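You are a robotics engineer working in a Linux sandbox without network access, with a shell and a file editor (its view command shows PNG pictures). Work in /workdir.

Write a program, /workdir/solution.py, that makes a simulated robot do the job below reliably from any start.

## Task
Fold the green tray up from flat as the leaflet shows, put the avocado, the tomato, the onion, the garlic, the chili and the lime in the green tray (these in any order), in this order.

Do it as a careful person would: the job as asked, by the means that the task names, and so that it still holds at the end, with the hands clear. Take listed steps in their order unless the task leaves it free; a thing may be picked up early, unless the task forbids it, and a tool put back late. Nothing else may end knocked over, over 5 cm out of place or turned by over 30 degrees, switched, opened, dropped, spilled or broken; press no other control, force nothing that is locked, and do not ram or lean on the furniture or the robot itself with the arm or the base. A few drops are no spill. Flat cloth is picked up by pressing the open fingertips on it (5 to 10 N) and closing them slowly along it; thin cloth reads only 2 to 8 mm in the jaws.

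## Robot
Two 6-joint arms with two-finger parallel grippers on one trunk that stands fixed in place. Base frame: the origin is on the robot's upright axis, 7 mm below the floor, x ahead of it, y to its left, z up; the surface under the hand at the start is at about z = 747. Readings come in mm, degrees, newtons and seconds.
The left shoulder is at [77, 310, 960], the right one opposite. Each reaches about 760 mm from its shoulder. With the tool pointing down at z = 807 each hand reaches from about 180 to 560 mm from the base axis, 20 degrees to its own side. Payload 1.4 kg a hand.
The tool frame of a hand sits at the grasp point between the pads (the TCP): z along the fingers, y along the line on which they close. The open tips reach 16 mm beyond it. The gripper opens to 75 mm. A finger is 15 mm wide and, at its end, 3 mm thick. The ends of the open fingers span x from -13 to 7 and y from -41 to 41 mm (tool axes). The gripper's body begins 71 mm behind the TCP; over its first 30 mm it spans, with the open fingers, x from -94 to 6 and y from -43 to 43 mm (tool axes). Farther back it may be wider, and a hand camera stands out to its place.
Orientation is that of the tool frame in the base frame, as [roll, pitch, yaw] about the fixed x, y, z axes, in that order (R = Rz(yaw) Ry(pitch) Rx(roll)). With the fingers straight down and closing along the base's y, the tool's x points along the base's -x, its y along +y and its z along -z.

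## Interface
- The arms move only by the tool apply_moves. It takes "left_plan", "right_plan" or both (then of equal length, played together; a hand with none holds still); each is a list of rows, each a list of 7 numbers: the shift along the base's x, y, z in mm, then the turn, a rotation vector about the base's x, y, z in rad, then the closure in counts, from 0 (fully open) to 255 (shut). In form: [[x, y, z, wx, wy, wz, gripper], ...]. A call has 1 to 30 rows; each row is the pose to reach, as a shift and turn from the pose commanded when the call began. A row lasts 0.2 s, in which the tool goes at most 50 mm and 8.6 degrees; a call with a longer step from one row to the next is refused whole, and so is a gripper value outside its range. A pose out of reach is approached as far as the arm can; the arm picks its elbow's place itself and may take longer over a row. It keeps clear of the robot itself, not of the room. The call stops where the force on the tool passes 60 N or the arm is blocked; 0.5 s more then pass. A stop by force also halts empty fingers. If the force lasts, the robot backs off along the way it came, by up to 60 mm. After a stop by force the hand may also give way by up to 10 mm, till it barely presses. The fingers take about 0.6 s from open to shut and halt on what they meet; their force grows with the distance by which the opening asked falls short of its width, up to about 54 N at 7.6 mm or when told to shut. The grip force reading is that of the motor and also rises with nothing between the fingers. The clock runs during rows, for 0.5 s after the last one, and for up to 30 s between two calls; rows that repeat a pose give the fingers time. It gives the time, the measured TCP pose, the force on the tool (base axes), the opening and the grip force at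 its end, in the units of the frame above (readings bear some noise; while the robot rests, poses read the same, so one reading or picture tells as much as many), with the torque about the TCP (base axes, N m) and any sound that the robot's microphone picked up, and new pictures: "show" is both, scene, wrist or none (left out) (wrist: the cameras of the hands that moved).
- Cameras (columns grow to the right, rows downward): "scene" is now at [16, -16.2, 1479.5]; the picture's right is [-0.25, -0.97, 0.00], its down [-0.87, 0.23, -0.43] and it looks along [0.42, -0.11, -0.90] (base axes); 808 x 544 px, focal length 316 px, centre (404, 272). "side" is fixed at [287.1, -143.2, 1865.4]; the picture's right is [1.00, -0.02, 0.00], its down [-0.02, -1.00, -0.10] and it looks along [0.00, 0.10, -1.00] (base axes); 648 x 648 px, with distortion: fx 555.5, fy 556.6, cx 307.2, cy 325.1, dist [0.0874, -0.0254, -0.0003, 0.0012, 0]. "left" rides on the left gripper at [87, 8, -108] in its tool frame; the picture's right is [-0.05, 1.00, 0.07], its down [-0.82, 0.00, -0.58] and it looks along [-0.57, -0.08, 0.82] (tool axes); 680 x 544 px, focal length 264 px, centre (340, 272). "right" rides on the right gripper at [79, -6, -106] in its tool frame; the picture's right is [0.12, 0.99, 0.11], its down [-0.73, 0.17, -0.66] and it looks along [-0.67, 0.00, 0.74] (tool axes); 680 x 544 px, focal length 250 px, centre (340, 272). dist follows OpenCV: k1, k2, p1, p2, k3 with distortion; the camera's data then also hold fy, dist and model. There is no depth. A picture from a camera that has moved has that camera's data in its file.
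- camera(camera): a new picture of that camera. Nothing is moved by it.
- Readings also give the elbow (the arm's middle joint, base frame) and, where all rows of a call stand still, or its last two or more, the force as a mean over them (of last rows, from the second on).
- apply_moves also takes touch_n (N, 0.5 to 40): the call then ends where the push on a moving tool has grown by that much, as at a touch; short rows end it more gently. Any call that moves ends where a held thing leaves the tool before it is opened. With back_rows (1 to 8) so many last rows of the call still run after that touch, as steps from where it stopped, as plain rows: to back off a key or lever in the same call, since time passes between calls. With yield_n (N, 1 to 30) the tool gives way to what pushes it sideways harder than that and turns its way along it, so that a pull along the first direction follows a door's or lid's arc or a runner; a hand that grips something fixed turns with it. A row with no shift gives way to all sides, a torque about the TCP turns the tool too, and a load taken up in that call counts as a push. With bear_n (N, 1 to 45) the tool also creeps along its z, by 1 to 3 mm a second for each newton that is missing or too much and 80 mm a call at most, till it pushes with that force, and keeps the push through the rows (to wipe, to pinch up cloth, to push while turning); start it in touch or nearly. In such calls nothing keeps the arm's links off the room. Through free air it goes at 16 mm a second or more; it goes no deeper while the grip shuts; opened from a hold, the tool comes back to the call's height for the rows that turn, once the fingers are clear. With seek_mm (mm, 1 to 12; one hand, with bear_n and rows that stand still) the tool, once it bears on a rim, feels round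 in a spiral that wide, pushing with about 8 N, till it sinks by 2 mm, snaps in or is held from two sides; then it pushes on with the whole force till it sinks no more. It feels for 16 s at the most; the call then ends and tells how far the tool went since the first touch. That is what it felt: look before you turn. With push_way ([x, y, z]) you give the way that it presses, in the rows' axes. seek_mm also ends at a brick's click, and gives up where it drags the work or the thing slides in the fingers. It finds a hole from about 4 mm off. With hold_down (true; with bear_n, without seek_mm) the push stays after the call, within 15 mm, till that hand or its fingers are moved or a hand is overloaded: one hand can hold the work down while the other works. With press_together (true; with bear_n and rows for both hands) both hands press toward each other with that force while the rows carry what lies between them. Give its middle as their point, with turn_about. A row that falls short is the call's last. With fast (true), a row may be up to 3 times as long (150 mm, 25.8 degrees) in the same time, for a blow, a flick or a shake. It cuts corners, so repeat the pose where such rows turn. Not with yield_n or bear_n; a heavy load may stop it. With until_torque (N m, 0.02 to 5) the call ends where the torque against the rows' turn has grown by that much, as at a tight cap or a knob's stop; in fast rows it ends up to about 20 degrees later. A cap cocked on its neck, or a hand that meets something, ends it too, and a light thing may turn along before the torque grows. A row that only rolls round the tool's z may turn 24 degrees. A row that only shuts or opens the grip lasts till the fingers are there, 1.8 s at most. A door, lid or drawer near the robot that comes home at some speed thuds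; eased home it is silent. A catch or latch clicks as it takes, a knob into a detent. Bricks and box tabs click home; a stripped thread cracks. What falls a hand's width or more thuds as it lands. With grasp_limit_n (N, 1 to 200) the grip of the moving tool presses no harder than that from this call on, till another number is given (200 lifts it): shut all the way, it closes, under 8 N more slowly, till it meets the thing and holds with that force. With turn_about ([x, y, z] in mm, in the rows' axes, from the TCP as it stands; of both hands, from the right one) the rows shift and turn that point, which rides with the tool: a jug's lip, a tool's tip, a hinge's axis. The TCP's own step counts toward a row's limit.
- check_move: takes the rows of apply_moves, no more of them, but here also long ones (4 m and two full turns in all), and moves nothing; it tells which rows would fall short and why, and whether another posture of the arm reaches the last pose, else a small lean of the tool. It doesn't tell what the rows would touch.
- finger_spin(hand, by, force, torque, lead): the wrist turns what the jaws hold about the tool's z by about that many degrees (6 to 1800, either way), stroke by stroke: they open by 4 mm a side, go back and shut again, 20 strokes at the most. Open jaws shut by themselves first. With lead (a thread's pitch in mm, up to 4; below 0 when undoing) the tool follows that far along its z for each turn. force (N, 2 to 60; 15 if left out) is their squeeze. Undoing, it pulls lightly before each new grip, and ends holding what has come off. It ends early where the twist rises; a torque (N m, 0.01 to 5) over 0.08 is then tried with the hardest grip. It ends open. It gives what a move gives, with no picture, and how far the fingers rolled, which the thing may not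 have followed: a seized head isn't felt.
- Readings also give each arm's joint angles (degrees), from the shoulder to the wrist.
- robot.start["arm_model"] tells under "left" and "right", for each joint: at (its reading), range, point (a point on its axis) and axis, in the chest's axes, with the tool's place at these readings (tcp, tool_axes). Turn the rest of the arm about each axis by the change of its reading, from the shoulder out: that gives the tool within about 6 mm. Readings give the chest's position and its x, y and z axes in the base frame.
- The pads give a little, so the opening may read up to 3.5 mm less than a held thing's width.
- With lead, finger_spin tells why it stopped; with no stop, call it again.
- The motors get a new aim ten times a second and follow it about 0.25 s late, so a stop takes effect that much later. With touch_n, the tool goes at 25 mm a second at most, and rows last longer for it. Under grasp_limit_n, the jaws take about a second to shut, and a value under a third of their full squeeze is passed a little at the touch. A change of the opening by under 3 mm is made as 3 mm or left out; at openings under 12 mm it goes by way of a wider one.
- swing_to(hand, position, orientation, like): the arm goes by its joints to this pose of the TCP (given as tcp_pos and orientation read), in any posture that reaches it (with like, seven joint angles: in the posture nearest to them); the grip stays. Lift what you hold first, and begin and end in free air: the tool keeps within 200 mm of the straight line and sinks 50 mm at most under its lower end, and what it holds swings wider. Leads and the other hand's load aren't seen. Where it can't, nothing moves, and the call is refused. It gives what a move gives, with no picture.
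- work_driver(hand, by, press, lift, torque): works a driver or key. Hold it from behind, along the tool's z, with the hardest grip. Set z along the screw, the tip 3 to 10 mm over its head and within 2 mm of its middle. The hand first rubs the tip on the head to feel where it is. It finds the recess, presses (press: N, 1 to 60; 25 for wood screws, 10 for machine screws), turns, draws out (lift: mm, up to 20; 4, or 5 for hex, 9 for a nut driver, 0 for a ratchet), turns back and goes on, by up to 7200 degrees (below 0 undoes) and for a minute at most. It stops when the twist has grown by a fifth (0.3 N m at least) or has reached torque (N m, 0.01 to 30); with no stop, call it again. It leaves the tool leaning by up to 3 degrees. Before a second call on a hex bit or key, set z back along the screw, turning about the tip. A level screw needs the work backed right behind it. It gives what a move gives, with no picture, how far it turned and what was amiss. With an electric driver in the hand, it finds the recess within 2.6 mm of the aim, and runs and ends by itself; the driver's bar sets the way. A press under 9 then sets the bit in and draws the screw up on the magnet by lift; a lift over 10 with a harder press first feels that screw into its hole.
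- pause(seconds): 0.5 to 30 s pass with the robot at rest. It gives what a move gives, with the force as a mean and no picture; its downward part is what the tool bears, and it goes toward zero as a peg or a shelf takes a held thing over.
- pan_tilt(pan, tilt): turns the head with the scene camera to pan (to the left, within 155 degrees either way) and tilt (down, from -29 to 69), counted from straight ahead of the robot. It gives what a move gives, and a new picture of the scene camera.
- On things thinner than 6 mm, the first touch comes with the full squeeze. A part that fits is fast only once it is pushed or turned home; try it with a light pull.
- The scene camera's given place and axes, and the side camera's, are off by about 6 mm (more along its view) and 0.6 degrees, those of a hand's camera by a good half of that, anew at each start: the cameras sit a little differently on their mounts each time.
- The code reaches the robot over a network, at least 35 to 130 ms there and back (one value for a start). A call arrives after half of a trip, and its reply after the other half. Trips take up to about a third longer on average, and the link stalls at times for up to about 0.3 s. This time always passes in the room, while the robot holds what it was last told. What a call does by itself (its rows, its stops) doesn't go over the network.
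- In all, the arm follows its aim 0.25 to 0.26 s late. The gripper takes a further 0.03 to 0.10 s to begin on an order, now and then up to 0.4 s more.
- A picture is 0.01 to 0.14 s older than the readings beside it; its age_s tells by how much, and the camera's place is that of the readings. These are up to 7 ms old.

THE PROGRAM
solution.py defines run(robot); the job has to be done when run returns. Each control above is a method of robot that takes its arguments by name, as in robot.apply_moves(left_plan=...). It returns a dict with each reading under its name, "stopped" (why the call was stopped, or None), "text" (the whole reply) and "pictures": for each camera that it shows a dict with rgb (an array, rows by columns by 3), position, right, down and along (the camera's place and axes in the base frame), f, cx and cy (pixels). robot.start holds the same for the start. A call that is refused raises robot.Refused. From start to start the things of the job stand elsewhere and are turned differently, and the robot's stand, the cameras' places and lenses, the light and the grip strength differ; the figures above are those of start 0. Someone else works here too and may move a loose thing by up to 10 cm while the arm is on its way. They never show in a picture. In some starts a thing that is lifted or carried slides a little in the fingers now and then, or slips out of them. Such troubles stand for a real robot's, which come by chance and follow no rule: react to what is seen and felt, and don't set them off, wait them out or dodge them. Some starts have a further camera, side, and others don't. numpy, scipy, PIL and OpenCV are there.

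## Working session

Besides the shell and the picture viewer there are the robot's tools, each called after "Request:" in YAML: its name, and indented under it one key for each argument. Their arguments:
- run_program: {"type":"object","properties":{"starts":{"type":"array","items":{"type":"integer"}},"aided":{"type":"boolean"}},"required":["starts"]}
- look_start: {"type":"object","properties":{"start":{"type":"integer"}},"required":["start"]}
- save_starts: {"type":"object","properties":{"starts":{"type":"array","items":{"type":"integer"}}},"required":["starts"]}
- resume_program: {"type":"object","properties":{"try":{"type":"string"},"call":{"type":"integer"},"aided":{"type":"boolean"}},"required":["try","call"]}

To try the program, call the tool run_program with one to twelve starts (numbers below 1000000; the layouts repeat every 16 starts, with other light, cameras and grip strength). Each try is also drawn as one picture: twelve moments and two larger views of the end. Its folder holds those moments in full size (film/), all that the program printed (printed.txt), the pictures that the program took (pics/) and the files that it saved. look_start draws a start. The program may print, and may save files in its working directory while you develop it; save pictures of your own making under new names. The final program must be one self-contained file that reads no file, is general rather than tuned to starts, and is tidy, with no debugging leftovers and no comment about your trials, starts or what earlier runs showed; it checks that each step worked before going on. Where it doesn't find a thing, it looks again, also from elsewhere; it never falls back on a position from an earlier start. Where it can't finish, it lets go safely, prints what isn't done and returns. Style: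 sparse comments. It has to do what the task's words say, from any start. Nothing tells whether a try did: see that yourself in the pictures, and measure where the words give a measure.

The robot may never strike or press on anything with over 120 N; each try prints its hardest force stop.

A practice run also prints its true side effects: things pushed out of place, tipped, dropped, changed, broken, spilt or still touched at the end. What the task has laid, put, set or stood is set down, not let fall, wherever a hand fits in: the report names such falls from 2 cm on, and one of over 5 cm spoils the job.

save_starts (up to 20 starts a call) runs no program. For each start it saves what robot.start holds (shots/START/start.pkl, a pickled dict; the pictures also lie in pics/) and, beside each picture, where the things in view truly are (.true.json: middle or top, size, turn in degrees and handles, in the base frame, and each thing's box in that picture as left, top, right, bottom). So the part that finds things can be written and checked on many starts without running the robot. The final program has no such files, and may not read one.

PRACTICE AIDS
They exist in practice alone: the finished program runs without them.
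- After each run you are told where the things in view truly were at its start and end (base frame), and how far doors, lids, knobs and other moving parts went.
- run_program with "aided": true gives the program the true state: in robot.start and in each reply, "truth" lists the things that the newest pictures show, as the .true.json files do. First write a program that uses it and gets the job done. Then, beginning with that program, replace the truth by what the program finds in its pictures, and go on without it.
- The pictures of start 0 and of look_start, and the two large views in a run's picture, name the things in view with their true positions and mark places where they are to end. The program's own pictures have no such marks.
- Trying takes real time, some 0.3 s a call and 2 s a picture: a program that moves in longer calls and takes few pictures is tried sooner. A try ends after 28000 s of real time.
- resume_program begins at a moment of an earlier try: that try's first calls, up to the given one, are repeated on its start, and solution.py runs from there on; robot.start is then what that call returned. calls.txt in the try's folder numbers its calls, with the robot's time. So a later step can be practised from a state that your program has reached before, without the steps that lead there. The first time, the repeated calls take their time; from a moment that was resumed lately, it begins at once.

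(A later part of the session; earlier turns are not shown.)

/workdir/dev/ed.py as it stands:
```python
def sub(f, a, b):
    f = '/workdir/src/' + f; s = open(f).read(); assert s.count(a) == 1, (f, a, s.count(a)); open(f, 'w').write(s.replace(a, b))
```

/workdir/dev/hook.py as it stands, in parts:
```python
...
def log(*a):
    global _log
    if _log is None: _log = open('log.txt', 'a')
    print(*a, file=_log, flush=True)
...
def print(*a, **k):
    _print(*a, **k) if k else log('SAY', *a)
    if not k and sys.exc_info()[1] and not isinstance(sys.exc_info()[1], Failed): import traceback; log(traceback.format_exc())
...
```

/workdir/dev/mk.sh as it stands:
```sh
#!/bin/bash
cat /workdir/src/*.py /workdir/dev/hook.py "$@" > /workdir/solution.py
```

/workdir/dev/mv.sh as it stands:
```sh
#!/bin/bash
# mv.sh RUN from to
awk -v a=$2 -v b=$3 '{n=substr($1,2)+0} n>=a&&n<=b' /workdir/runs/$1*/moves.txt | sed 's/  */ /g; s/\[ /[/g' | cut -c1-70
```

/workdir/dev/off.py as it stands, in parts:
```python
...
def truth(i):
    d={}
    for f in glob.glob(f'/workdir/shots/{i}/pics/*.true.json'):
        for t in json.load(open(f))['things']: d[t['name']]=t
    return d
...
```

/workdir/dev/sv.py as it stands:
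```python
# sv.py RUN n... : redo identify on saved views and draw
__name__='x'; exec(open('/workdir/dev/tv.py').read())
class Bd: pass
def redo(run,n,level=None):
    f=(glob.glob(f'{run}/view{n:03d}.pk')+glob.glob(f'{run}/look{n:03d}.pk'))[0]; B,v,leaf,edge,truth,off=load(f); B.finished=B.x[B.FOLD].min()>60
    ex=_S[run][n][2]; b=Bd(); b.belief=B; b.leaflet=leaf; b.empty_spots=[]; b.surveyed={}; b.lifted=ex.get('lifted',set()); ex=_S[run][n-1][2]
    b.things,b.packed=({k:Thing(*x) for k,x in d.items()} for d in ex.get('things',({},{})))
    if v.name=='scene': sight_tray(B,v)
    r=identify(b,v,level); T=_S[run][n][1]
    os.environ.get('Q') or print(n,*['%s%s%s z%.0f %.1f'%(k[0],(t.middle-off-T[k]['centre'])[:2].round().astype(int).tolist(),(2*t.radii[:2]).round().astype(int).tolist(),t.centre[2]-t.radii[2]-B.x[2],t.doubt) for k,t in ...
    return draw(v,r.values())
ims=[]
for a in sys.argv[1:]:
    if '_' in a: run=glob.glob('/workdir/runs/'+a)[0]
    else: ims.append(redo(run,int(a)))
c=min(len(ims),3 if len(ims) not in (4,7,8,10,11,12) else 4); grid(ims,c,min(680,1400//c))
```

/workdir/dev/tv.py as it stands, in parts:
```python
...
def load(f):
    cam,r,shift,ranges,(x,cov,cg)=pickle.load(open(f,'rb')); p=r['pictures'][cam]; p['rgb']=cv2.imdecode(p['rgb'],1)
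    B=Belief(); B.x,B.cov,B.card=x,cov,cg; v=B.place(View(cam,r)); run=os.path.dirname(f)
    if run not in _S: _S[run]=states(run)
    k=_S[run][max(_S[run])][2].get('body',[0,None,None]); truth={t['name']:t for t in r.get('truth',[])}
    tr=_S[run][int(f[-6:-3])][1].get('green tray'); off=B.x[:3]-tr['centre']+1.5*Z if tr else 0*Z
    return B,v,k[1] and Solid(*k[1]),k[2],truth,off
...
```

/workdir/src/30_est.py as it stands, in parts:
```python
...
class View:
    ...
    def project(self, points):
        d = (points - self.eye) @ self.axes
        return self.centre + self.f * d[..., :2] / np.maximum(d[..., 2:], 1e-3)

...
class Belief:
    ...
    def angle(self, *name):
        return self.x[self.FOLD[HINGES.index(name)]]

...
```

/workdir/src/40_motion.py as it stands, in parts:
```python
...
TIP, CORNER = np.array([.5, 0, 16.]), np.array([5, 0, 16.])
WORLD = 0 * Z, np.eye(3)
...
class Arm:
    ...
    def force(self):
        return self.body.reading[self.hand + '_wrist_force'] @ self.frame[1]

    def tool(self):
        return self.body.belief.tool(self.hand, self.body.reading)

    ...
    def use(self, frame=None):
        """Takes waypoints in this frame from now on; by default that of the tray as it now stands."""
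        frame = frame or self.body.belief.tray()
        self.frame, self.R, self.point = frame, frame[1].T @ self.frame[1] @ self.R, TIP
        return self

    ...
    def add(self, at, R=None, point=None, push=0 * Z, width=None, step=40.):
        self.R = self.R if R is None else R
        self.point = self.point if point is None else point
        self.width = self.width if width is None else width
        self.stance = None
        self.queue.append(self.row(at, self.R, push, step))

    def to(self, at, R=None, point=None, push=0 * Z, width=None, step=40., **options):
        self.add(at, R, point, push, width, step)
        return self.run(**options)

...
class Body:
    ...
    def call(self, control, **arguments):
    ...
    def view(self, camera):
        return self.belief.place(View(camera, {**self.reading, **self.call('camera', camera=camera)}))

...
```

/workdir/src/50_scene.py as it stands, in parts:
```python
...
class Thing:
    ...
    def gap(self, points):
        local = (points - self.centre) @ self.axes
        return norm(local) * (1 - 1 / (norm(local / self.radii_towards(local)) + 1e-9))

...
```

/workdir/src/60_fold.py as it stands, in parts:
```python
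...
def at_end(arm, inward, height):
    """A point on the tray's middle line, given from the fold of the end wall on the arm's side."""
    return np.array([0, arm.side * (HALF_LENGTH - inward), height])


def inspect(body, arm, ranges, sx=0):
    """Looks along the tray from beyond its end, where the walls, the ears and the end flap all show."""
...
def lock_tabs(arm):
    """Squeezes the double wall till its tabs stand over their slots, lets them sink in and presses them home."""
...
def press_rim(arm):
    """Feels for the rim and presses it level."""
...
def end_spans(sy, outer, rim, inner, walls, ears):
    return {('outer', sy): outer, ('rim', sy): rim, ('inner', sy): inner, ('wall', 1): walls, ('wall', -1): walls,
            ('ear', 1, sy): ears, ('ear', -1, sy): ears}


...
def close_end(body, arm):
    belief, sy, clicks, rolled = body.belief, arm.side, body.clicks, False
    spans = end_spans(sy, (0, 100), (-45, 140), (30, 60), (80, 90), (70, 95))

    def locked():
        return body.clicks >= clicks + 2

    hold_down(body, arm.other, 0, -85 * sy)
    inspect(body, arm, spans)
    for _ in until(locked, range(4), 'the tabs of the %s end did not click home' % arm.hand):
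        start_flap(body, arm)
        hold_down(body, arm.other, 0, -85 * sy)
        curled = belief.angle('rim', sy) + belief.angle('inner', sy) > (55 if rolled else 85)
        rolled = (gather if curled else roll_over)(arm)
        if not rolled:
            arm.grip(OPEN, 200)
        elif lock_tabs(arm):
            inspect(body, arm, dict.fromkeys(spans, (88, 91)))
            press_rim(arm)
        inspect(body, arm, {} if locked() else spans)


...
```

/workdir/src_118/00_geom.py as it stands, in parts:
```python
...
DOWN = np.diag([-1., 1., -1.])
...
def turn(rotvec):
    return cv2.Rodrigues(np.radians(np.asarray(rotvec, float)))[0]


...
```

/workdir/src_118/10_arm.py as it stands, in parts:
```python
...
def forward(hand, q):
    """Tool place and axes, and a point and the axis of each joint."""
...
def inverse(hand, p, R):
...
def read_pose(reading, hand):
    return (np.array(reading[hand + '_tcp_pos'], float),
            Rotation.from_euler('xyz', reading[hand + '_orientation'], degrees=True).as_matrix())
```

```bash
cd /workdir && python3 - <<'E'
exec(open('dev/ed.py').read())
sub('60_fold.py','''    belief, sy, clicks, rolled = body.belief, arm.side, body.clicks, False
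''','''    belief, sy, clicks, rolled, curled = body.belief, arm.side, body.clicks, False, False
''')
sub('60_fold.py','''        curled = belief.angle('rim', sy) + belief.angle('inner', sy) > (55 if rolled else 85)
''','''        curled = rolled and not curled or belief.angle('rim', sy) + belief.angle('inner', sy) > (55 if rolled else 85)
''')
E
cat > dev/e47.py <<'E'
SRC,AT='119_start172',277
def run(robot):
    body = Body(robot); arm = body.arms[1]
    def sweep(inward, height, width, ahead, up):
        back = TIP - arm.side * (width / 2 + 1.5) * Y
        arm.add(at_end(arm, inward, height), DOWN, back, up * Z - arm.side * ahead * Y, width, 6)
    def sink(limit, *waypoints):
        for waypoint in waypoints:
            sweep(*waypoint)
            arm.run()
            if arm.force()[2] > limit:
                return False
        return True
    def go():
        for limit in (10, 12, 16):
            sink(99, (38, 68, 64, 0, -2), (39, 60, 64, -2, -4))
            if sink(limit, (38, 50, 63, -2, -4)) and sink(17, (36, 42, 52, 0, -4)):
                return sink(20, (32, 34, 36, 0, -4), (26, 27, 28, 0, -4), (30, 20, 33, 0, -1), (30, 10, 33, 0, -1))
    log('rolled', go()); log('closed', lock_tabs(arm))
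    inspect(body, arm, dict.fromkeys(end_spans(1,0,0,0,0,0), (88, 91))); press_rim(arm); inspect(body, arm, {})
E
dev/mk.sh dev/e47.py; grep -n "garlic\|~\|survey\|SAY" runs/119_start154/log.txt | awk -F'[#: ]' '{print}' | sed -n '/#49[0-9]/,$p' | cut -c1-170 | head -80
```

```text
114:#495 ~sight_tray l ok T[391  68 751  -1] tip[ 34  17 106] w41 F[-2  2 -1]
116:#498 ~lower [36,36,26] lean0 yaw-0 w40 [-5,2,7] F[0,0,0] 
117:#505 survey T [393,68,751,-1]  A[-2,1]1.2 C[-8,3]1.6 g[6,-10]0.6 L[-1,1]1.0 O[-4,-1]1.5 T[-2,-1]1.6
118:#508 ~sees [6,1] [42,40] z-10 in[58,31,120] 1.8
119:#511 ~lower [738,-290,753] lean38 yaw1 w75 [1,0,9] F[-2,0,8] 
120:#512 ~felt 9 F[-7,0,13]
121:#515 ~sees NOT []
122:SAY Looking again: the garlic is no longer in sight.
123:#523 survey T [396,68,751,-2]  A[-4,1]1.1 C[-7,1]1.5 g[7,-12]2.0 L[-1,0]0.9 O[-5,-1]1.4 T[-2,-1]1.5
124:#526 ~sees [4,3] [41,42] z-11 in[57,42,114] 2.7
125:#529 ~lower [744,-317,753] lean38 yaw26 w75 [3,1,9] F[-2,-2,7] 
126:#530 ~felt 7 F[-6,-2,10]
127:#533 ~sees NOT []
128:SAY Looking again: the garlic is no longer in sight.
129:#546 survey T [399,67,751,-1]  A[-2,1]1.0 C[-7,1]1.3 g[8,-12]2.7 L[-2,1]0.9 O[-4,-2]1.4 T[-2,-1]1.5
130:#549 ~sees NOT []
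131:SAY Looking again: the garlic is no longer in sight.
132:#562 survey T [399,67,751,-1]  A[-2,1]1.0 C[-8,2]1.5 g[-303,-291]2.8 L[-2,1]1.0 O[-4,-2]1.3 T[-2,-1]1.5
133:#565 ~sees NOT []
134:SAY Looking again: the garlic is no longer in sight.
135:#578 survey T [399,67,751,-1]  A[-3,1]1.0 C[-9,3]1.5 g[-372,990]2.6 L[-1,0]0.9 O[-4,-2]1.4 T[-3,0]1.5
136:#581 ~sees NOT []
137:SAY Looking again: the garlic is no longer in sight.
138:#594 survey T [399,66,751,-1]  A[-3,1]1.1 C[-7,1]1.4 g[-123,969]2.4 L[-1,1]0.9 O[-4,-1]1.4 T[-3,0]1.4
139:#597 ~sees NOT []
140:SAY Looking again: the garlic is no longer in sight.
141:#610 survey T [400,66,751,-1]  A[-3,1]1.0 C[-8,1]1.4 g[-434,961]2.3 L[-1,1]1.0 O[-3,-2]1.4 T[-3,-1]1.4
142:SAY Beginning a step anew: the rest was not found or could not be taken.
143:#616 survey T [399,66,751,-1]  A[-2,1]1.1 C[-7,1]1.5 g[14,-12]1.0 L[-1,0]1.0 O[-4,-2]1.5 T[-2,-1]1.5
144:#619 ~sees [4,5] [45,42] z-13 in[64,51,110] 1.6
145:#621 ~sees [9,9] [43,41] z-12 in[61,25,123] 1.7
146:#623 ~sees [-35,-17] [47,46] z-1 in[74,39,63] 1.1
147:#625 ~sees NOT []
148:SAY Looking again: the garlic is no longer in sight.
149:#629 survey T [399,66,751,-1]  A[-3,1]1.2 C[-7,1]1.4 g[13,-12]1.0 L[-1,1]1.0 O[-4,-2]1.5 T[-2,-1]1.5
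150:#632 ~sees [-7,14] [42,39] z-8 in[52,64,107] 1.9
151:#634 ~sees [-1,15] [42,39] z-7 in[57,20,120] 1.9
152:#637 ~lower [744,-306,753] lean38 yaw27 w75 [0,0,8] F[2,-2,6] 
153:#638 ~felt 5 F[-8,-4,11]
154:#641 ~sees [1,13] [43,39] z-6 in[66,19,115] 1.6
155:#644 ~lower [805,-279,770] lean64 yaw38 w66 [-1,1,3] F[-3,0,1] 
156:SAY Looking again: the jaws missed the garlic.
157:#652 survey T [399,66,751,-1]  A[-2,1]1.1 C[-8,3]1.5 g[14,-12]0.9 L[-1,1]1.0 O[-4,-2]1.5 T[-2,-1]1.5
158:#655 ~sees [2,5] [45,42] z-13 in[57,51,105] 2.6
159:#657 ~sees [9,9] [43,41] z-12 in[52,24,119] 1.7
160:#660 ~lower [739,-292,753] lean38 yaw1 w75 [3,-1,9] F[0,-1,8] 
161:#661 ~felt 10 F[-3,0,13]
162:#664 ~sees [9,9] [40,41] z-14 in[62,20,117] 1.7
163:#667 ~lower [806,-291,777] lean62 yaw10 w66 [0,-1,1] F[-3,0,2] 
164:SAY Looking again: the jaws missed the garlic.
165:#679 survey T [399,67,751,-1]  A[-4,1]1.1 C[-6,1]1.5 g[11,-10]1.7 L[0,1]1.0 O[-4,-1]1.5 T[-2,-1]1.5
166:#682 ~sees [4,7] [42,43] z-13 in[54,37,114] 1.7
167:#685 ~lower [730,-286,753] lean38 yaw1 w75 [0,-1,5] F[-6,1,6] 
168:#686 ~felt 7 F[-3,0,12]
169:#689 ~sees [8,6] [44,42] z-11 in[51,7,119] 1.6
170:#692 ~lower [800,-286,774] lean60 yaw11 w57 [1,0,2] F[-3,0,0] 
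171:SAY Looking again: the jaws missed the garlic.
172:#701 survey T [399,66,751,-1]  A[-3,0]1.3 C[-7,2]1.4 g[12,-11]1.8 L[-1,1]1.0 O[-3,-1]1.4 T[-2,-1]1.5
173:#704 ~sees [3,1] [45,46] z-14 in[67,-9,114] 2.1
174:#707 ~lower [717,-304,753] lean38 yaw-0 w74 [3,-1,1] F[0,-1,0] 
175:#708 ~felt 3 F[3,1,7]
176:#711 ~sees [8,3] [44,43] z-12 in[49,1,117] 2.3
177:#714 ~lower [789,-303,771] lean56 yaw-0 w69 [-1,-2,1] F[-4,0,0] 
178:#719 pick garlic w44.1 48.0 [4,0,9]
179:#721 ~sight_tray r ok T[395  71 751  -1] tip[ 38 -16 102] w44 F[-2 -3 -1]
180:#724 ~lower [-54,-12,23] lean0 yaw-30 w44 [0,1,-5] F[-2,-3,1] 
181:#731 survey T [396,70,751,-1]  A[-4,0]1.5 C[-7,2]1.5 G[-4,0]1.4 L[-1,1]1.0 O[-3,-1]1.5 T[-2,-1]1.6
182:SAY The tray is folded and packed.
```

Request:
resume_program:
  try: "119_start172"
  call: 277
  aided: true

```text
start 172: the program ran to its end; ended at 543 s after 27 calls; force stops 0; side effects: kit tray is still touched; picture: runs/120_start172/film.png
truly, at the start (base frame, mm): green tray middle [407.0, -23.0, 739.0], turned -117.0 degrees; avocado middle [616.0, 276.0, 762.0], turned 5.0 degrees; green tray inside top [410.0, -25.0, 740.0], turned -117.0 degrees; tomato middle [511.0, -301.0, 759.0], turned -95.0 degrees; onion middle [229.0, -385.0, 764.0], turned -151.0 degrees; garlic middle [401.0, -374.0, 759.0], turned -16.0 degrees; chili middle [698.0, 406.0, 747.0], turned -62.0 degrees; lime middle [447.0, 395.0, 759.0], turned -55.0 degrees; green tray right outer wall middle [334.0, -166.0, 739.0], turned to 0.0 degrees (shut 90.0, open 0.0); green tray left front ear middle [384.0, 178.0, 739.0], turned to 0.0 degrees (shut 90.0, open 0.0); green tray right wall top middle [320.0, -192.0, 739.0], turned to 0.0 degrees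 (shut 90.0, open 0.0); green tray right inner wall middle [307.0, -218.0, 739.0], turned to 0.0 degrees (shut 90.0, open 0.0); green tray right back ear middle [429.0, -225.0, 739.0], turned to 0.0 degrees (shut 90.0, open 0.0); green tray left wall top middle [493.0, 146.0, 739.0], turned to 0.0 degrees (shut 90.0, open 0.0); green tray left inner wall middle [507.0, 172.0, 739.0], turned to 0.0 degrees (shut 90.0, open 0.0); green tray left outer wall middle [480.0, 119.0, 739.0], turned to 0.0 degrees (shut 90.0, open 0.0)
truly, at the end (base frame, mm): green tray middle [379.0, -16.0, 739.0], turned -92.0 degrees; avocado middle [616.0, 276.0, 762.0], turned 5.0 degrees; green tray inside top [383.0, -16.0, 740.0], turned -92.0 degrees; tomato middle [511.0, -301.0, 759.0], turned -95.0 degrees; onion middle [229.0, -385.0, 764.0], turned -151.0 degrees; garlic middle [401.0, -374.0, 759.0], turned -16.0 degrees; chili middle [698.0, 406.0, 747.0], turned -62.0 degrees; lime middle [447.0, 395.0, 759.0], turned -55.0 degrees; green tray right front ear middle [325.0, -151.0, 766.0], turned to 79.3 degrees (shut 90.0, open 0.0); green tray right outer wall middle [373.0, -174.0, 748.0], turned to 19.2 degrees (shut 90.0, open 0.0); green tray right back ear middle [423.0, -155.0, 766.0], turned to 78.7 degrees (shut 90.0, open 0.0); green tray left wall top middle [384.0, 115.0, 792.0], turned to 89.1 degrees (shut 90.0, open 0.0); green tray right wall top middle [372.0, -202.0, 757.0], turned to 1.2 degrees (shut 90.0, open 0.0); green tray left outer wall middle [384.0, 118.0, 765.0], turned to 89.5 degrees (shut 90.0, open 0.0); green tray left inner wall middle [384.0, 111.0, 766.0], turned to 90.2 degrees (shut 90.0, open 0.0); green tray left front ear middle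 [336.0, 116.0, 766.0], turned to 89.7 degrees (shut 90.0, open 0.0)
truly, parts that move: green tray right outer wall turns from 90 (shut) to 0 (open) degrees: 0 at the start, 0 to 59.6 on the way, 19.2 at the end; green tray left front ear turns from 90 (shut) to 0 (open) degrees: 0 at the start, -1.1 to 153.1 on the way, 89.7 at the end; green tray right wall top turns from 90 (shut) to 0 (open) degrees: 0 at the start, 0 to 11.3 on the way, 1.2 at the end; green tray right inner wall turns from 90 (shut) to 0 (open) degrees: 0 at the start, 0 to 10.1 on the way, 1.3 at the end; green tray right back ear turns from 90 (shut) to 0 (open) degrees: 0 at the start, -12.6 to 153.2 on the way, 78.7 at the end; green tray left wall top turns from 90 (shut) to 0 (open) degrees: 0 at the start, 0 to 98.9 on the way, 89.1 at the end; green tray left inner wall turns from 90 (shut) to 0 (open) degrees: 0 at the start, 0 to 109.6 on the way, 90.2 at the end; green tray left outer wall turns from 90 (shut) to 0 (open) degrees: 0 at the start, 0 to 95.4 on the way, 89.5 at the end
```

```bash
cd /workdir && cat dev/tv.py | head -60; sed -n 1,74p src/10_arm.py; grep -n "^51[0-2] \|^70[6-8] " runs/119_start154/servo.txt
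```

```text
# tv.py 'glob of view files' [cam filter] : find things in saved views
exec(open('/workdir/dev/base.py').read())
VEG=('avocado','lime','chili','tomato','onion','garlic')
def states(run):
    out={}
    with open(run+'/state2.pk','rb') as fh:
        try:
            while True: k,st=pickle.load(fh); out[st[0]]=st
        except EOFError: pass
    return out
_S={}
def load(f):
    cam,r,shift,ranges,(x,cov,cg)=pickle.load(open(f,'rb')); p=r['pictures'][cam]; p['rgb']=cv2.imdecode(p['rgb'],1)
    B=Belief(); B.x,B.cov,B.card=x,cov,cg; v=B.place(View(cam,r)); run=os.path.dirname(f)
    if run not in _S: _S[run]=states(run)
    k=_S[run][max(_S[run])][2].get('body',[0,None,None]); truth={t['name']:t for t in r.get('truth',[])}
    tr=_S[run][int(f[-6:-3])][1].get('green tray'); off=B.x[:3]-tr['centre']+1.5*Z if tr else 0*Z
    return B,v,k[1] and Solid(*k[1]),k[2],truth,off
SPH=unit(np.random.randn(800,3))
def draw(v,things):
    im=v.reading['pictures'][v.name]['rgb'][...,::-1].copy()
    for t in things:
        if t: cv2.polylines(im,[cv2.convexHull((v.project(t.centre+SPH*t.radii_towards(SPH)@t.axes.T)*16).astype(np.int32))],True,(255,0,255),1,cv2.LINE_AA,4); cv2.putText(im,t.name[0],tuple((v.project(t.centre)+12).astype(int).tolist()),0,.6,(255,0,0),2)
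    return im
if __name__=='__main__':
    ims=[]
    for f in sorted(glob.glob('/workdir/runs/'+sys.argv[1]+'/view*.pk')):
        B,v,leaf,edge,truth,off=load(f)
        if v.name=='scene': continue
        p,R=B.tool(v.name,v.reading); n=min((k for k in VEG if k in truth),key=lambda k:norm(p+110*R[:,2]-truth[k]['centre']))
        t0=time.time(); g=Tabletop(v,B,leaf).find(n); t=truth[n]
        print(f[14:-3],n,g and ((g.centre-off-t['centre']).round(),(2*g.radii-t['size']).round(),round((g.yaw-t['yaw']+90)%180-90)),'%.1f'%(time.time()-t0))
        c=np.clip(v.project(np.array(t['centre'])+off).astype(int),90,[590,454]); ims.append(draw(v,[g])[c[1]-90:c[1]+90,c[0]-90:c[0]+90])
    grid(ims,6,200)
# ---------------------------------------------------------------- arms

JOINT_RANGE = np.array([[-148, 173], [-88, 118], [14, 175], [-88, 88], [2, 178], [-118, 118]], float)
SERVO_GIVE = np.array([.16, .14, .17, 4., 4.1, 6.])  # degrees per N m
CHEST = np.array([0, 0, 960.])
UPPER_ARM, FOREARM, WRIST, ELBOW_BEND = 264., 252.3, 74., 13.76
TCP_FROM_WRIST = np.array([44.5, 0, 166.3])
FINGER = {s: Solid(box((-5, 6), (0, 3 * s), [16]) + box((-72, 6), (0, 25 * s), [-62])) for s in (1, -1)}
PALM = Solid(box((-94, 6), (-43, 43), (-62, -104)))
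CUFF = Solid(box((-78, -10), (-34, 34), (-104, -235)))
CAMERA = Solid(box((55, 110), (-30, 30), (-95, -140)))
LENS = Solid(np.vstack([12 * BALL, box([-85], (-12, 12), (-30, -55))]))  # with its bracket, from the camera's place


def forward(hand, q):
    """Tool place and axes, and a point and the axis of each joint."""
    s = SIDE[hand]
    out = np.array([cos(q[0]), -s * sin(q[0]), 0])
    across = np.array([-out[1], out[0], 0])
    pitch = q[1] + q[2] + q[3]
    upper, fore, wrist, pivot = (out * sin(a) + Z * cos(a) for a in (q[1], q[1] + q[2] - ELBOW_BEND, pitch, pitch - 90))
    points = np.cumsum([CHEST + [60, 300 * s, 0], 20 * out, UPPER_ARM * upper, FOREARM * fore, WRIST * wrist, 0 * Z], 0)
    z = wrist * sin(q[4]) - s * across * cos(q[4])
    R = np.column_stack([-pivot, np.cross(pivot, z), z]) @ turn(-s * q[5] * Z)
    return points[5] + R @ TCP_FROM_WRIST, R, points, np.array([-s * Z, across, across, across, s * pivot, -s * z])


def inverse(hand, p, R):
    s = SIDE[hand]
    w = p - R @ TCP_FROM_WRIST - CHEST - [60, 300 * s, 0]
    out = unit([w[0], w[1], 0])
    z = R[:, 2]
    pitch = np.arctan2(z @ out, z[2]) % (2 * np.pi)
    r, h = w @ out - WRIST * np.sin(pitch) - 20, w[2] - WRIST * np.cos(pitch)
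    c = (r * r + h * h - UPPER_ARM ** 2 - FOREARM ** 2) / (2 * UPPER_ARM * FOREARM)
    bend = np.arccos(np.clip(c, -1, 1))
    shoulder = np.arctan2(r, h) - np.arctan2(FOREARM * np.sin(bend), UPPER_ARM + FOREARM * np.cos(bend))
    elbow = bend + ELBOW_BEND * RAD
    pivot = np.sin(pitch) * Z - np.cos(pitch) * out
    return np.degrees([-s * np.arctan2(out[1], out[0]), shoulder, elbow, pitch - shoulder - elbow,
                       np.pi / 2 + s * np.arcsin(z[1] * out[0] - z[0] * out[1]),
                       s * np.arctan2(-R[:, 1] @ pivot, -R[:, 0] @ pivot)])


def slack(q):
    return np.minimum(q - JOINT_RANGE[:, 0], JOINT_RANGE[:, 1] - q).min()


def torques(hand, q, force, moment):
    """Joint torques from the arm's own weight, and from a wrench at the tool."""
    p, R, points, axes = forward(hand, q)
    masses = ((1.3, points[1:3].mean(0), 2), (1., points[2:4].mean(0), 3), (.45, points[3], 3), (.4, points[4], 4),
              (.8, p - 106 * R[:, 2], 6))
    sink = np.cross(axes, Z)
    weight = sum(9.81 * m * dot(sink, c - points) * (np.arange(6) < n) for m, c, n in masses)
    return weight / 1000, dot(axes, np.cross(p - points, force)) / 1000 + axes @ moment


def hand_solids(p, R, width):
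    fingers = [FINGER[s].placed(p + s * width / 2 * R[:, 1], R) for s in (1, -1)]
    return fingers + [b.placed(p, R) for b in (PALM, CUFF, CAMERA)]


def link_solids(hand, q):
    points = forward(hand, q)[2]
    ball = 42 * unit(np.array(box((-1, 1), (-1, 1), (-1, 1)) + [X, Y, Z, -X, -Y, -Z]))
    return [Solid(np.vstack([a + ball, b + ball])) for a, b in zip(points[1:4], points[2:5])]


def read_pose(reading, hand):
    return (np.array(reading[hand + '_tcp_pos'], float),
            Rotation.from_euler('xyz', reading[hand + '_orientation'], degrees=True).as_matrix())


474:510 -1 0.0 1.62 83.79 17.02 35.81 90.46 -0.48 1.57 85.36 13.76 37.47 90.43 -0.60 -1.70 -0.60 1.60
475:511 -1 0.0 1.67 83.68 21.79 31.15 90.49 -0.45 1.71 83.70 20.62 32.57 90.76 -0.58 -1.70 -0.50 7.60
476:512 -1 0.0 1.62 84.40 21.92 30.31 90.46 -0.49 1.70 84.65 18.96 33.38 90.75 -0.59 -7.20 0.30 13.40
601:706 -1 0.0 0.31 71.57 40.85 26.27 90.53 -0.42 0.31 71.24 41.38 26.28 90.24 -0.30 -5.70 -0.80 0.50
602:707 -1 0.0 0.22 74.74 39.05 24.90 90.48 -0.48 0.11 74.72 38.70 25.37 90.17 -0.37 0.00 -0.80 0.50
603:708 -1 0.0 0.30 74.00 42.21 22.50 90.52 -0.42 0.26 73.73 41.35 23.31 90.81 -0.33 2.60 1.10 6.80
```

```bash
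cd /workdir && python3 dev/sv.py 119_start154 508 515 533 549 623 664
```

```text
508 g[10, 2][43, 41] z-12 1.8
515
533 g[9, 19][44, 40] z-12 1.8
549 g[-1, 2][43, 41] z-11 1.6
623 g[-35, -18][47, 46] z-1 1.1
664 g[10, 10][42, 40] z-13 1.7
```

View /workdir/view/a.png

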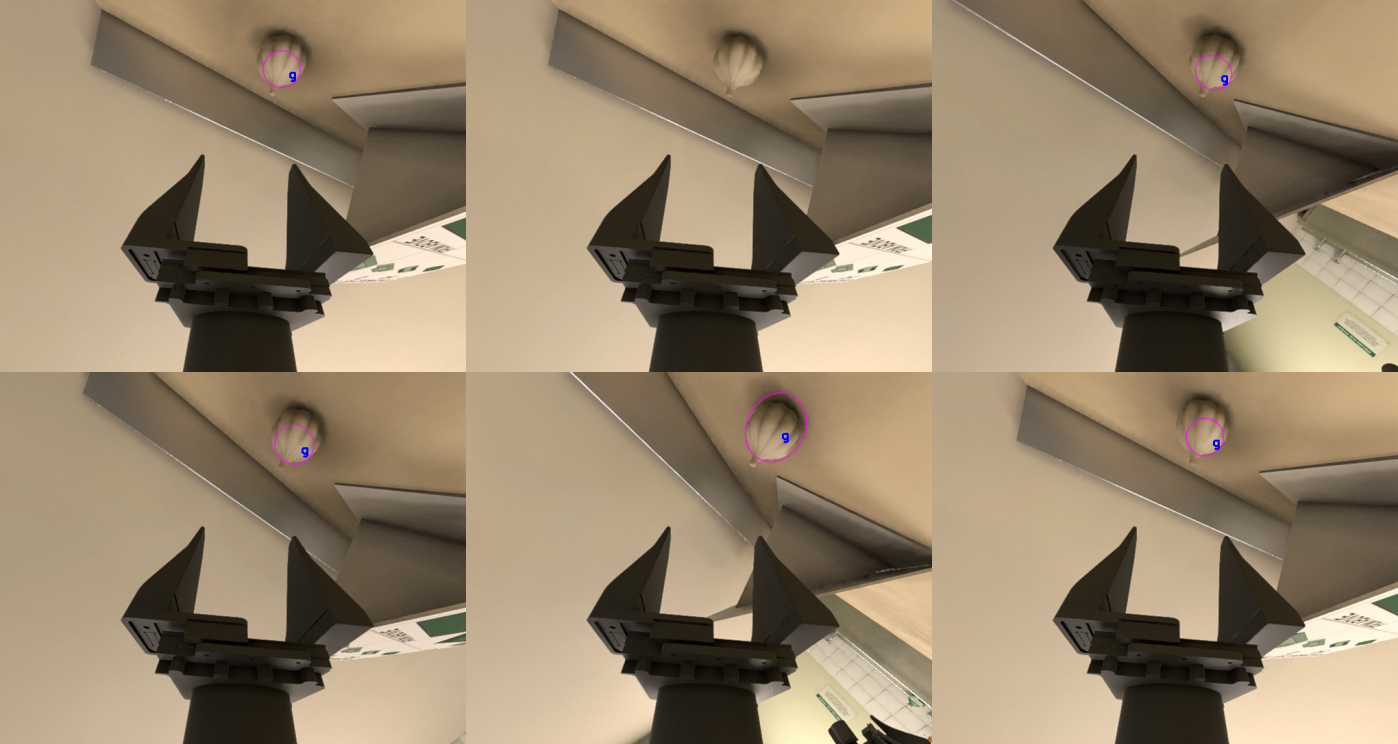

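```bash
cd /workdir && cat > dev/e48.py <<'E'
SRC,AT='119_start154',512
def run(robot):
    body = Body(robot); arm = body.arms[-1]
    log(robot.start['text'])
    body.call('pan_tilt', pan=-25, tilt=45)
    body.call('camera', camera='right'); body.call('camera', camera='left')
    q = inverse('right', *read_pose(body.reading, 'right')); p, R, pts, ax = forward('right', q)
    log(q, pts, body.leaflet.points, [body.leaflet.gap(x) for x in pts])
    log([ (t['name'], t) for t in body.truth.values() if 'leaf' in t['name']])
E
dev/mk.sh dev/e48.py
```

```text
(no output)
```

Request:
resume_program:
  try: "119_start154"
  call: 512
  aided: true

```text
start 154: the program ran to its end; ended at 923 s after 3 calls; force stops 0; side effects: none; picture: runs/121_start154/film.png
truly, at the start (base frame, mm): green tray middle [402.0, 30.0, 750.0], turned 86.0 degrees; avocado middle [606.0, 376.0, 776.0], turned -167.0 degrees; green tray inside top [398.0, 30.0, 751.0], turned 86.0 degrees; tomato middle [584.0, -265.0, 771.0], turned -143.0 degrees; onion middle [479.0, -236.0, 776.0], turned -64.0 degrees; garlic middle [785.0, -288.0, 770.0], turned -114.0 degrees; chili middle [340.0, 423.0, 759.0], turned 67.0 degrees; lime middle [604.0, 471.0, 769.0], turned 18.0 degrees; green tray left inner wall middle [387.0, -189.0, 750.0], turned to 0.0 degrees (shut 90.0, open 0.0); green tray left wall top middle [389.0, -160.0, 750.0], turned to 0.0 degrees (shut 90.0, open 0.0); green tray left back ear middle [279.0, -132.0, 750.0], turned to 0.0 degrees (shut 90.0, open 0.0); green tray right back ear middle [302.0, 206.0, 750.0], turned to 0.0 degrees (shut 90.0, open 0.0); green tray right inner wall middle [417.0, 248.0, 750.0], turned to 0.0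 degrees (shut 90.0, open 0.0); green tray left outer wall middle [391.0, -130.0, 750.0], turned to 0.0 degrees (shut 90.0, open 0.0); green tray right wall top middle [415.0, 219.0, 750.0], turned to 0.0 degrees (shut 90.0, open 0.0); green tray right outer wall middle [413.0, 189.0, 750.0], turned to 0.0 degrees (shut 90.0, open 0.0)
truly, at the end (base frame, mm): green tray middle [381.0, 70.0, 750.0], turned 89.0 degrees; avocado middle [328.0, 140.0, 779.0], turned 122.0 degrees; green tray inside top [377.0, 70.0, 751.0], turned 89.0 degrees; tomato middle [353.0, -11.0, 774.0], turned -48.0 degrees; onion middle [425.0, 5.0, 779.0], turned -84.0 degrees; garlic middle [785.0, -288.0, 770.0], turned -114.0 degrees; chili middle [418.0, 155.0, 762.0], turned 3.0 degrees; lime middle [410.0, 107.0, 772.0], turned 1.0 degrees; leaflet middle [767.0, 26.0, 881.0], turned -103.0 degrees; green tray right wall top middle [383.0, 201.0, 803.0], turned to 89.8 degrees (shut 90.0, open 0.0); green tray right back ear middle [336.0, 201.0, 776.0], turned to 89.7 degrees (shut 90.0, open 0.0); green tray right outer wall middle [384.0, 204.0, 777.0], turned to 89.5 degrees (shut 90.0, open 0.0); green tray right inner wall middle [383.0, 197.0, 777.0], turned to 89.4 degrees (shut 90.0, open 0.0); green tray left front ear middle [427.0, -61.0, 776.0], turned to 89.7 degrees (shut 90.0, open 0.0); green tray right front ear middle [431.0, 200.0, 776.0], turned to 89.7 degrees (shut 90.0, open 0.0); green tray left outer wall middle [379.0, -63.0, 777.0], turned to 89.5 degrees (shut 90.0, open 0.0)
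truly, parts that move: green tray left inner wall turns from 90 (shut) to 0 (open) degrees: 0 at the start, 0 to 108.5 on the way, 89.3 at the end; green tray left wall top turns from 90 (shut) to 0 (open) degrees: 0 at the start, 0 to 98.4 on the way, 90 at the end; green tray left back ear turns from 90 (shut) to 0 (open) degrees: 0 at the start, -16.6 to 153.8 on the way, 89.7 at the end; green tray right back ear turns from 90 (shut) to 0 (open) degrees: 0 at the start, -16.6 to 154.1 on the way, 89.7 at the end; green tray right inner wall turns from 90 (shut) to 0 (open) degrees: 0 at the start, 0 to 109.9 on the way, 89.4 at the end; green tray left outer wall turns from 90 (shut) to 0 (open) degrees: 0 at the start, 0 to 90.5 on the way, 89.5 at the end; green tray right wall top turns from 90 (shut) to 0 (open) degrees: 0 at the start, 0 to 98.5 on the way, 89.8 at the end; green tray right outer wall turns from 90 (shut) to 0 (open) degrees: 0 at the start, 0 to 92.5 on the way, 89.5 at the end
```

```bash
cd /workdir && cat runs/121_start154/log.txt | cut -c1-400; ls runs/121_start154 runs/121_start154/film runs/121_start154/pics | tail -30; grep -n "def joints_for" -A22 src/30_est.py
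```

```text
time_s: 921.7
left_tcp_pos: [294.9, 464.0, 978.1]
left_orientation: [-178.6, -3.8, 178.6]
left_wrist_force: [-2.5, -0.9, -1.1]
left_moment: [-0.01, -0.03, -0.01]
left_grip_width: 51.5
left_gripper_force: 0.2
left_joint angles: [-29.9, 14.7, 0.0, 89.2, 80.1, 90.8, -31.2]
left_elbow: [135.0, 343.0, 1214.9]
right_tcp_pos: [726.3, -283.0, 779.1]
right_orientation: [-178.7, 43.0, -177.5]
right_wrist_force: [-6.3, 0.4, 12.2]
right_moment: [-0.02, 0.13, -0.04]
right_grip_width: 74.9
right_gripper_force: 0.2
right_joint angles: [1.7, 83.9, 0.0, 20.5, 32.6, 90.8, -0.6]
right_elbow: [341.9, -292.1, 987.9]
right joints allow a turn about the tool's z of: [120.0, -120.0]
chest position: [-0.3, 0.0, 959.9]
chest axes: [[1.0, 0.0, 0.0005], [0.0, 1.0, -0.0001], [-0.0005, 0.0001, 1.0]]
head pan, tilt: [0.0, 62.1]
[ 1.7 84.4 19.4 33.1 90.7 -0.6] [[  60.  -300.   960. ]
 [  80.  -299.4  960. ]
 [ 342.6 -291.7  985.7]
 [ 594.8 -284.2  985.3]
 [ 645.3 -282.8  931.1]
 [ 645.3 -282.8  931.1]] [[ 649.9 -165.4  751.4]
 [ 798.8 -200.4 1016.4]
 [ 747.7  251.3  751.4]
 [ 896.7  216.3 1016.4]
 [ 834.8 -208.8  751.4]
 [ 932.7  207.8  751.4]] [np.float64(574.9638031744261), np.float64(558.2259507075526), np.float64(351.18083320968464), np.float64(139.81359700865204), np.float64(115.29262635237386), np.float64(115.29262635237386)]
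[('leaflet', {'name': 'leaflet', 'centre': [767.0, 26.0, 881.0], 'size': [420.0, 193.0, 265.0], 'yaw': -103.0, 'tilt': 0, 'foot_top_z': [748.0, 1014.0]})]
calls.txt
film
film.png
log.txt
pics
printed.txt
solution.py
state2.pk

runs/121_start154/film:
00_0s.png
01_39s.png
02_78s.png
03_105s.png
04_151s.png
05_233s.png
06_323s.png
07_449s.png
08_626s.png
09_738s.png
10_862s.png
11_923s.png

runs/121_start154/pics:
567_scene.json
567_scene.png
568_right.json
568_right.png
569_left.json
569_left.png
154:    def joints_for(self, hand, p, R, push=0 * Z, point=0 * Z):
155-        """The joint command that brings the tool truly to a pose while a point of it pushes with a force."""
156-        offset, flex, _ = self.x[self.ARM[hand]].reshape(3, 6)
157-        lean = turn(self.x[self.TRUNK[3:]])
158-        q = inverse(hand, CHEST + lean.T @ (p - CHEST - self.x[self.TRUNK[:3]]), lean.T @ R)
159-        weight, load = torques(hand, q, -push, np.cross(R @ point, -push) / 1000)
160-        command = q - offset - flex * (weight + load) - SERVO_GIVE * load
161-        return command, min(slack(command), q[2] - JOINT_RANGE[2, 0])
162-
163-    def camera(self, view, x):
164-        eye, axes = view.told
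165-        if view.name in HANDS:
166-            (p0, R0), (p, R) = read_pose(view.reading, view.name), self.tool(view.name, view.reading, x)
167-            mount = x[self.ARM[view.name][12:]]
168-            eye, axes = p + R @ (R0.T @ (eye - p0) + mount[:3]), R @ turn(mount[3:]) @ R0.T @ axes
169-        else:
170-            eye, axes = eye + axes @ x[self.HEAD[:3]], axes @ turn(x[self.HEAD[3:]])
171-        return eye + x[self.JITTER[:3]], turn(x[self.JITTER[3:]]) @ axes
172-
173-    def place(self, view):
174-        """Gives a new picture its camera's place and the robot's parts that may hide things in it."""
175-        load = norm(view.reading[view.name + '_wrist_force']) if view.name in HANDS else 0
176-        self.forget(self.JITTER, np.repeat([.9, .22], 3) * max(1 + 2 * self.finished, load / 8), 0)
```

View /workdir/runs/121_start154/film.png

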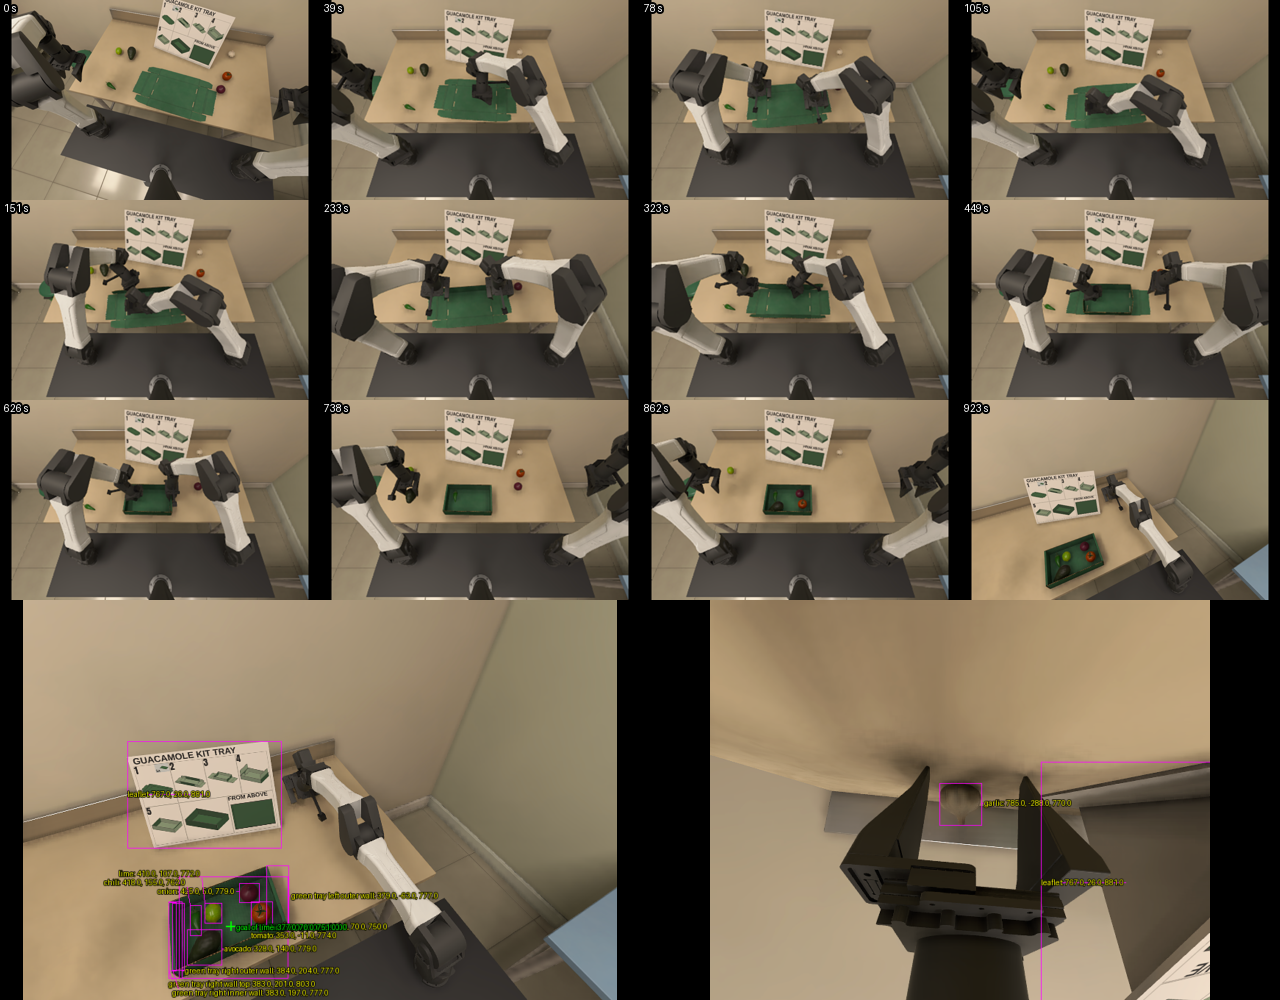

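```bash
cd /workdir && cat > dev/t9.py <<'E'
__name__='x'; exec(open('/workdir/dev/tv.py').read())
run='/workdir/runs/119_start154'
for n in (508,515,526,533,549,619,621,623,625,632,634,641,655,657,664,682,689,704,711):
    B,v,leaf,edge,truth,off=load(f'{run}/view{n}.pk'); g=truth.get('garlic')
    if n==508: print(g)
    if not g: print(n,'none'); continue
    c=np.array(g['centre'])+off; p,R=B.tool(v.name,v.reading)
    print(n,g['centre'],'off',off.round(),'eye',v.eye.round(),'proj',v.project(c).round(),'lean %.0f'%np.degrees(np.arccos(-R[2,2])), inverse('right',*read_pose(v.reading,'right')).round())
E
python3 dev/t9.py; ls runs/119_start154/pics | tail -5; dev/mv.sh 119_start154 640 648;  dev/mv.sh 119_start154 665 671; dev/mv.sh 119_start154 690 696; dev/mv.sh 119_start154 712 719
```

```text
{'name': 'garlic', 'centre': [785.0, -288.0, 770.0], 'size': [48.0, 48.0, 43.0], 'yaw': -114.0, 'tilt': 0, 'foot_top_z': [748.0, 792.0]}
508 [785.0, -288.0, 770.0] off [12. -2.  3.] eye [ 600. -341.  855.] proj [402. 121.] lean 62 [  3.  53.  73. -12.  92. -20.]
515 [785.0, -288.0, 770.0] off [12. -2.  3.] eye [ 601. -332.  852.] proj [388. 118.] lean 62 [  4.  54.  73. -12.  92. -20.]
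526 [785.0, -288.0, 770.0] off [15. -2.  3.] eye [ 607. -349.  857.] proj [412. 125.] lean 64 [  4.  54.  75. -16.  93. -29.]
533 [785.0, -288.0, 770.0] off [15. -2.  3.] eye [ 642. -414.  852.] proj [392. 115.] lean 64 [ -5.  56.  68.  -8.  62. -41.]
549 [785.0, -288.0, 770.0] off [18. -3.  3.] eye [ 608. -350.  857.] proj [411. 127.] lean 64 [  4.  54.  74. -16.  94. -29.]
619 [785.0, -288.0, 770.0] off [18. -4.  3.] eye [ 616. -353.  857.] proj [424. 117.] lean 66 [  3.  54.  74. -18.  93. -29.]
621 [785.0, -288.0, 770.0] off [18. -4.  3.] eye [ 605. -331.  853.] proj [385. 114.] lean 62 [  4.  54.  72. -12.  92. -20.]
623 [785.0, -288.0, 770.0] off [18. -4.  3.] eye [ 660. -417.  859.] proj [411. 107.] lean 66 [ -4.  56.  71. -13.  62. -50.]
625 [785.0, -288.0, 770.0] off [18. -4.  3.] eye [ 573. -323.  855.] proj [380. 167.] lean 52 [-0. 53. 68.  3. 90. -1.]
632 [785.0, -288.0, 770.0] off [18. -4.  3.] eye [ 657. -433.  854.] proj [426. 124.] lean 68 [ -6.  56.  73. -17.  62. -48.]
634 [785.0, -288.0, 770.0] off [18. -4.  3.] eye [ 639. -406.  855.] proj [372. 109.] lean 62 [ -4.  55.  69.  -5.  63. -42.]
641 [785.0, -288.0, 770.0] off [18. -4.  3.] eye [ 643. -403.  854.] proj [378.  97.] lean 64 [ -4.  55.  69.  -8.  62. -41.]
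655 [778.0, -296.0, 770.0] off [18. -4.  3.] eye [ 613. -361.  855.] proj [421. 130.] lean 64 [  2.  55.  73. -15.  93. -29.]
657 [778.0, -296.0, 770.0] off [18. -4.  3.] eye [ 601. -338.  852.] proj [382. 126.] lean 60 [  3.  54.  71.  -9.  92. -20.]
664 [778.0, -296.0, 770.0] off [18. -4.  3.] eye [ 605. -332.  851.] proj [379. 113.] lean 61 [  3.  55.  71. -11.  92. -19.]
682 [774.0, -288.0, 770.0] off [18. -3.  3.] eye [ 600. -341.  855.] proj [401. 130.] lean 60 [  2.  54.  71.  -8.  92. -19.]
689 [774.0, -288.0, 770.0] off [18. -3.  3.] eye [ 594. -316.  851.] proj [365. 128.] lean 58 [  3.  54.  69.  -4.  91. -10.]
704 [763.0, -302.0, 770.0] off [18. -4.  3.] eye [ 589. -299.  856.] proj [361. 109.] lean 58 [-2. 53. 70. -5. 89. 18.]
711 [763.0, -302.0, 770.0] off [18. -4.  3.] eye [ 585. -316.  852.] proj [363. 131.] lean 56 [ 0. 54. 68. -2. 91. -0.]
770_right.png
779_scene.json
779_scene.png
780_scene.json
780_scene.png
#640 close_in r [741 -306 854] w74.9 g0 [6 0 -1]
#642 close_in r [762 -298 793] w65.9 g0 [-6 0 1]
#643 lower r [767 -298 794] w65.9 g0 [-4 0 1]
#644 lower r [804 -278 773] w65.9 g0 [-3 0 1]
#645 grasp r [805 -278 771] w65.9 g0 [-3 0 1]
#646 grasp r [809 -278 777] w0.0 g0 [3 0 0]
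#648 grasp r [805 -278 772] w65.9 g0 [-2 0 1]
#665 close_in r [761 -291 803] w65.9 g0 [-4 -1 1]
#666 lower r [764 -292 802] w65.9 g0 [-4 -1 1]
#667 lower r [806 -292 778] w65.9 g0 [-3 0 2]
#668 grasp r [806 -291 777] w65.9 g0 [-1 0 3]
#669 grasp r [808 -290 779] w0.0 g8 [0 0 1]
#671 grasp r [801 -291 765] w65.9 g0 [0 1 -2]
#690 close_in r [753 -287 801] w56.9 g0 [-3 -1 1]
#691 lower r [758 -287 799] w56.9 g0 [-4 0 1]
#692 lower r [801 -286 776] w56.9 g0 [-3 0 0]
#693 grasp r [801 -286 776] w56.9 g0 [-3 -1 0]
#694 grasp r [805 -286 782] w0.0 g23 [0 0 2]
#696 grasp r [800 -286 773] w56.6 g0 [3 0 -1]
#712 close_in r [747 -302 801] w69.4 g0 [-4 1 1]
#713 lower r [751 -302 799] w69.4 g0 [-2 0 0]
#714 lower r [789 -305 771] w69.4 g0 [-4 0 0]
#715 grasp r [789 -302 770] w69.4 g0 [5 0 -2]
#716 grasp r [791 -303 772] w44.1 g12 [3 2 1]
#718 grasp r [726 -302 856] w44.1 g12 [4 1 -1]
#719 grasp r [392 -302 856] w44.1 g12 [-3 0 0]
```

```bash
cd /workdir && cat runs/121_start154/pics/568_right.json | head -c 900; echo; cat > dev/e48.py <<'E'
SRC,AT='119_start154',512
def run(robot):
    body = Body(robot); arm = body.arms[-1]; B = body.belief
    log(B.x[B.ARM['right']].reshape(3, 6).round(2).tolist(), B.x[B.TRUNK], B.x[B.HEAD], arm.lens)
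    body.view('right')
    arm.use(WORLD)
    for at, lean in (([738, -290, 775], 43), ([738, -290, 800], 43), ([738, -290, 800], 52), ([738, -290, 800], 62), ([738, -290, 850], 62), ([738, -290, 850], 50), ([700, -290, 850], 38), ([660, -290, 800], 30)):
        arm.to(np.array(at, float), turn(-lean * Y) @ DOWN, TIP); body.view('right')
E
dev/mk.sh dev/e48.py
```

```text
{"position": [595.3, -298.2, 800.7], "right": [-0.0569, 0.9922, -0.1103], "down": [0.075, 0.1145, 0.9906], "along": [0.9955, 0.0482, -0.081], "f": 242.8, "cx": 340.0, "cy": 272.0, "age_s": 0.043}
```

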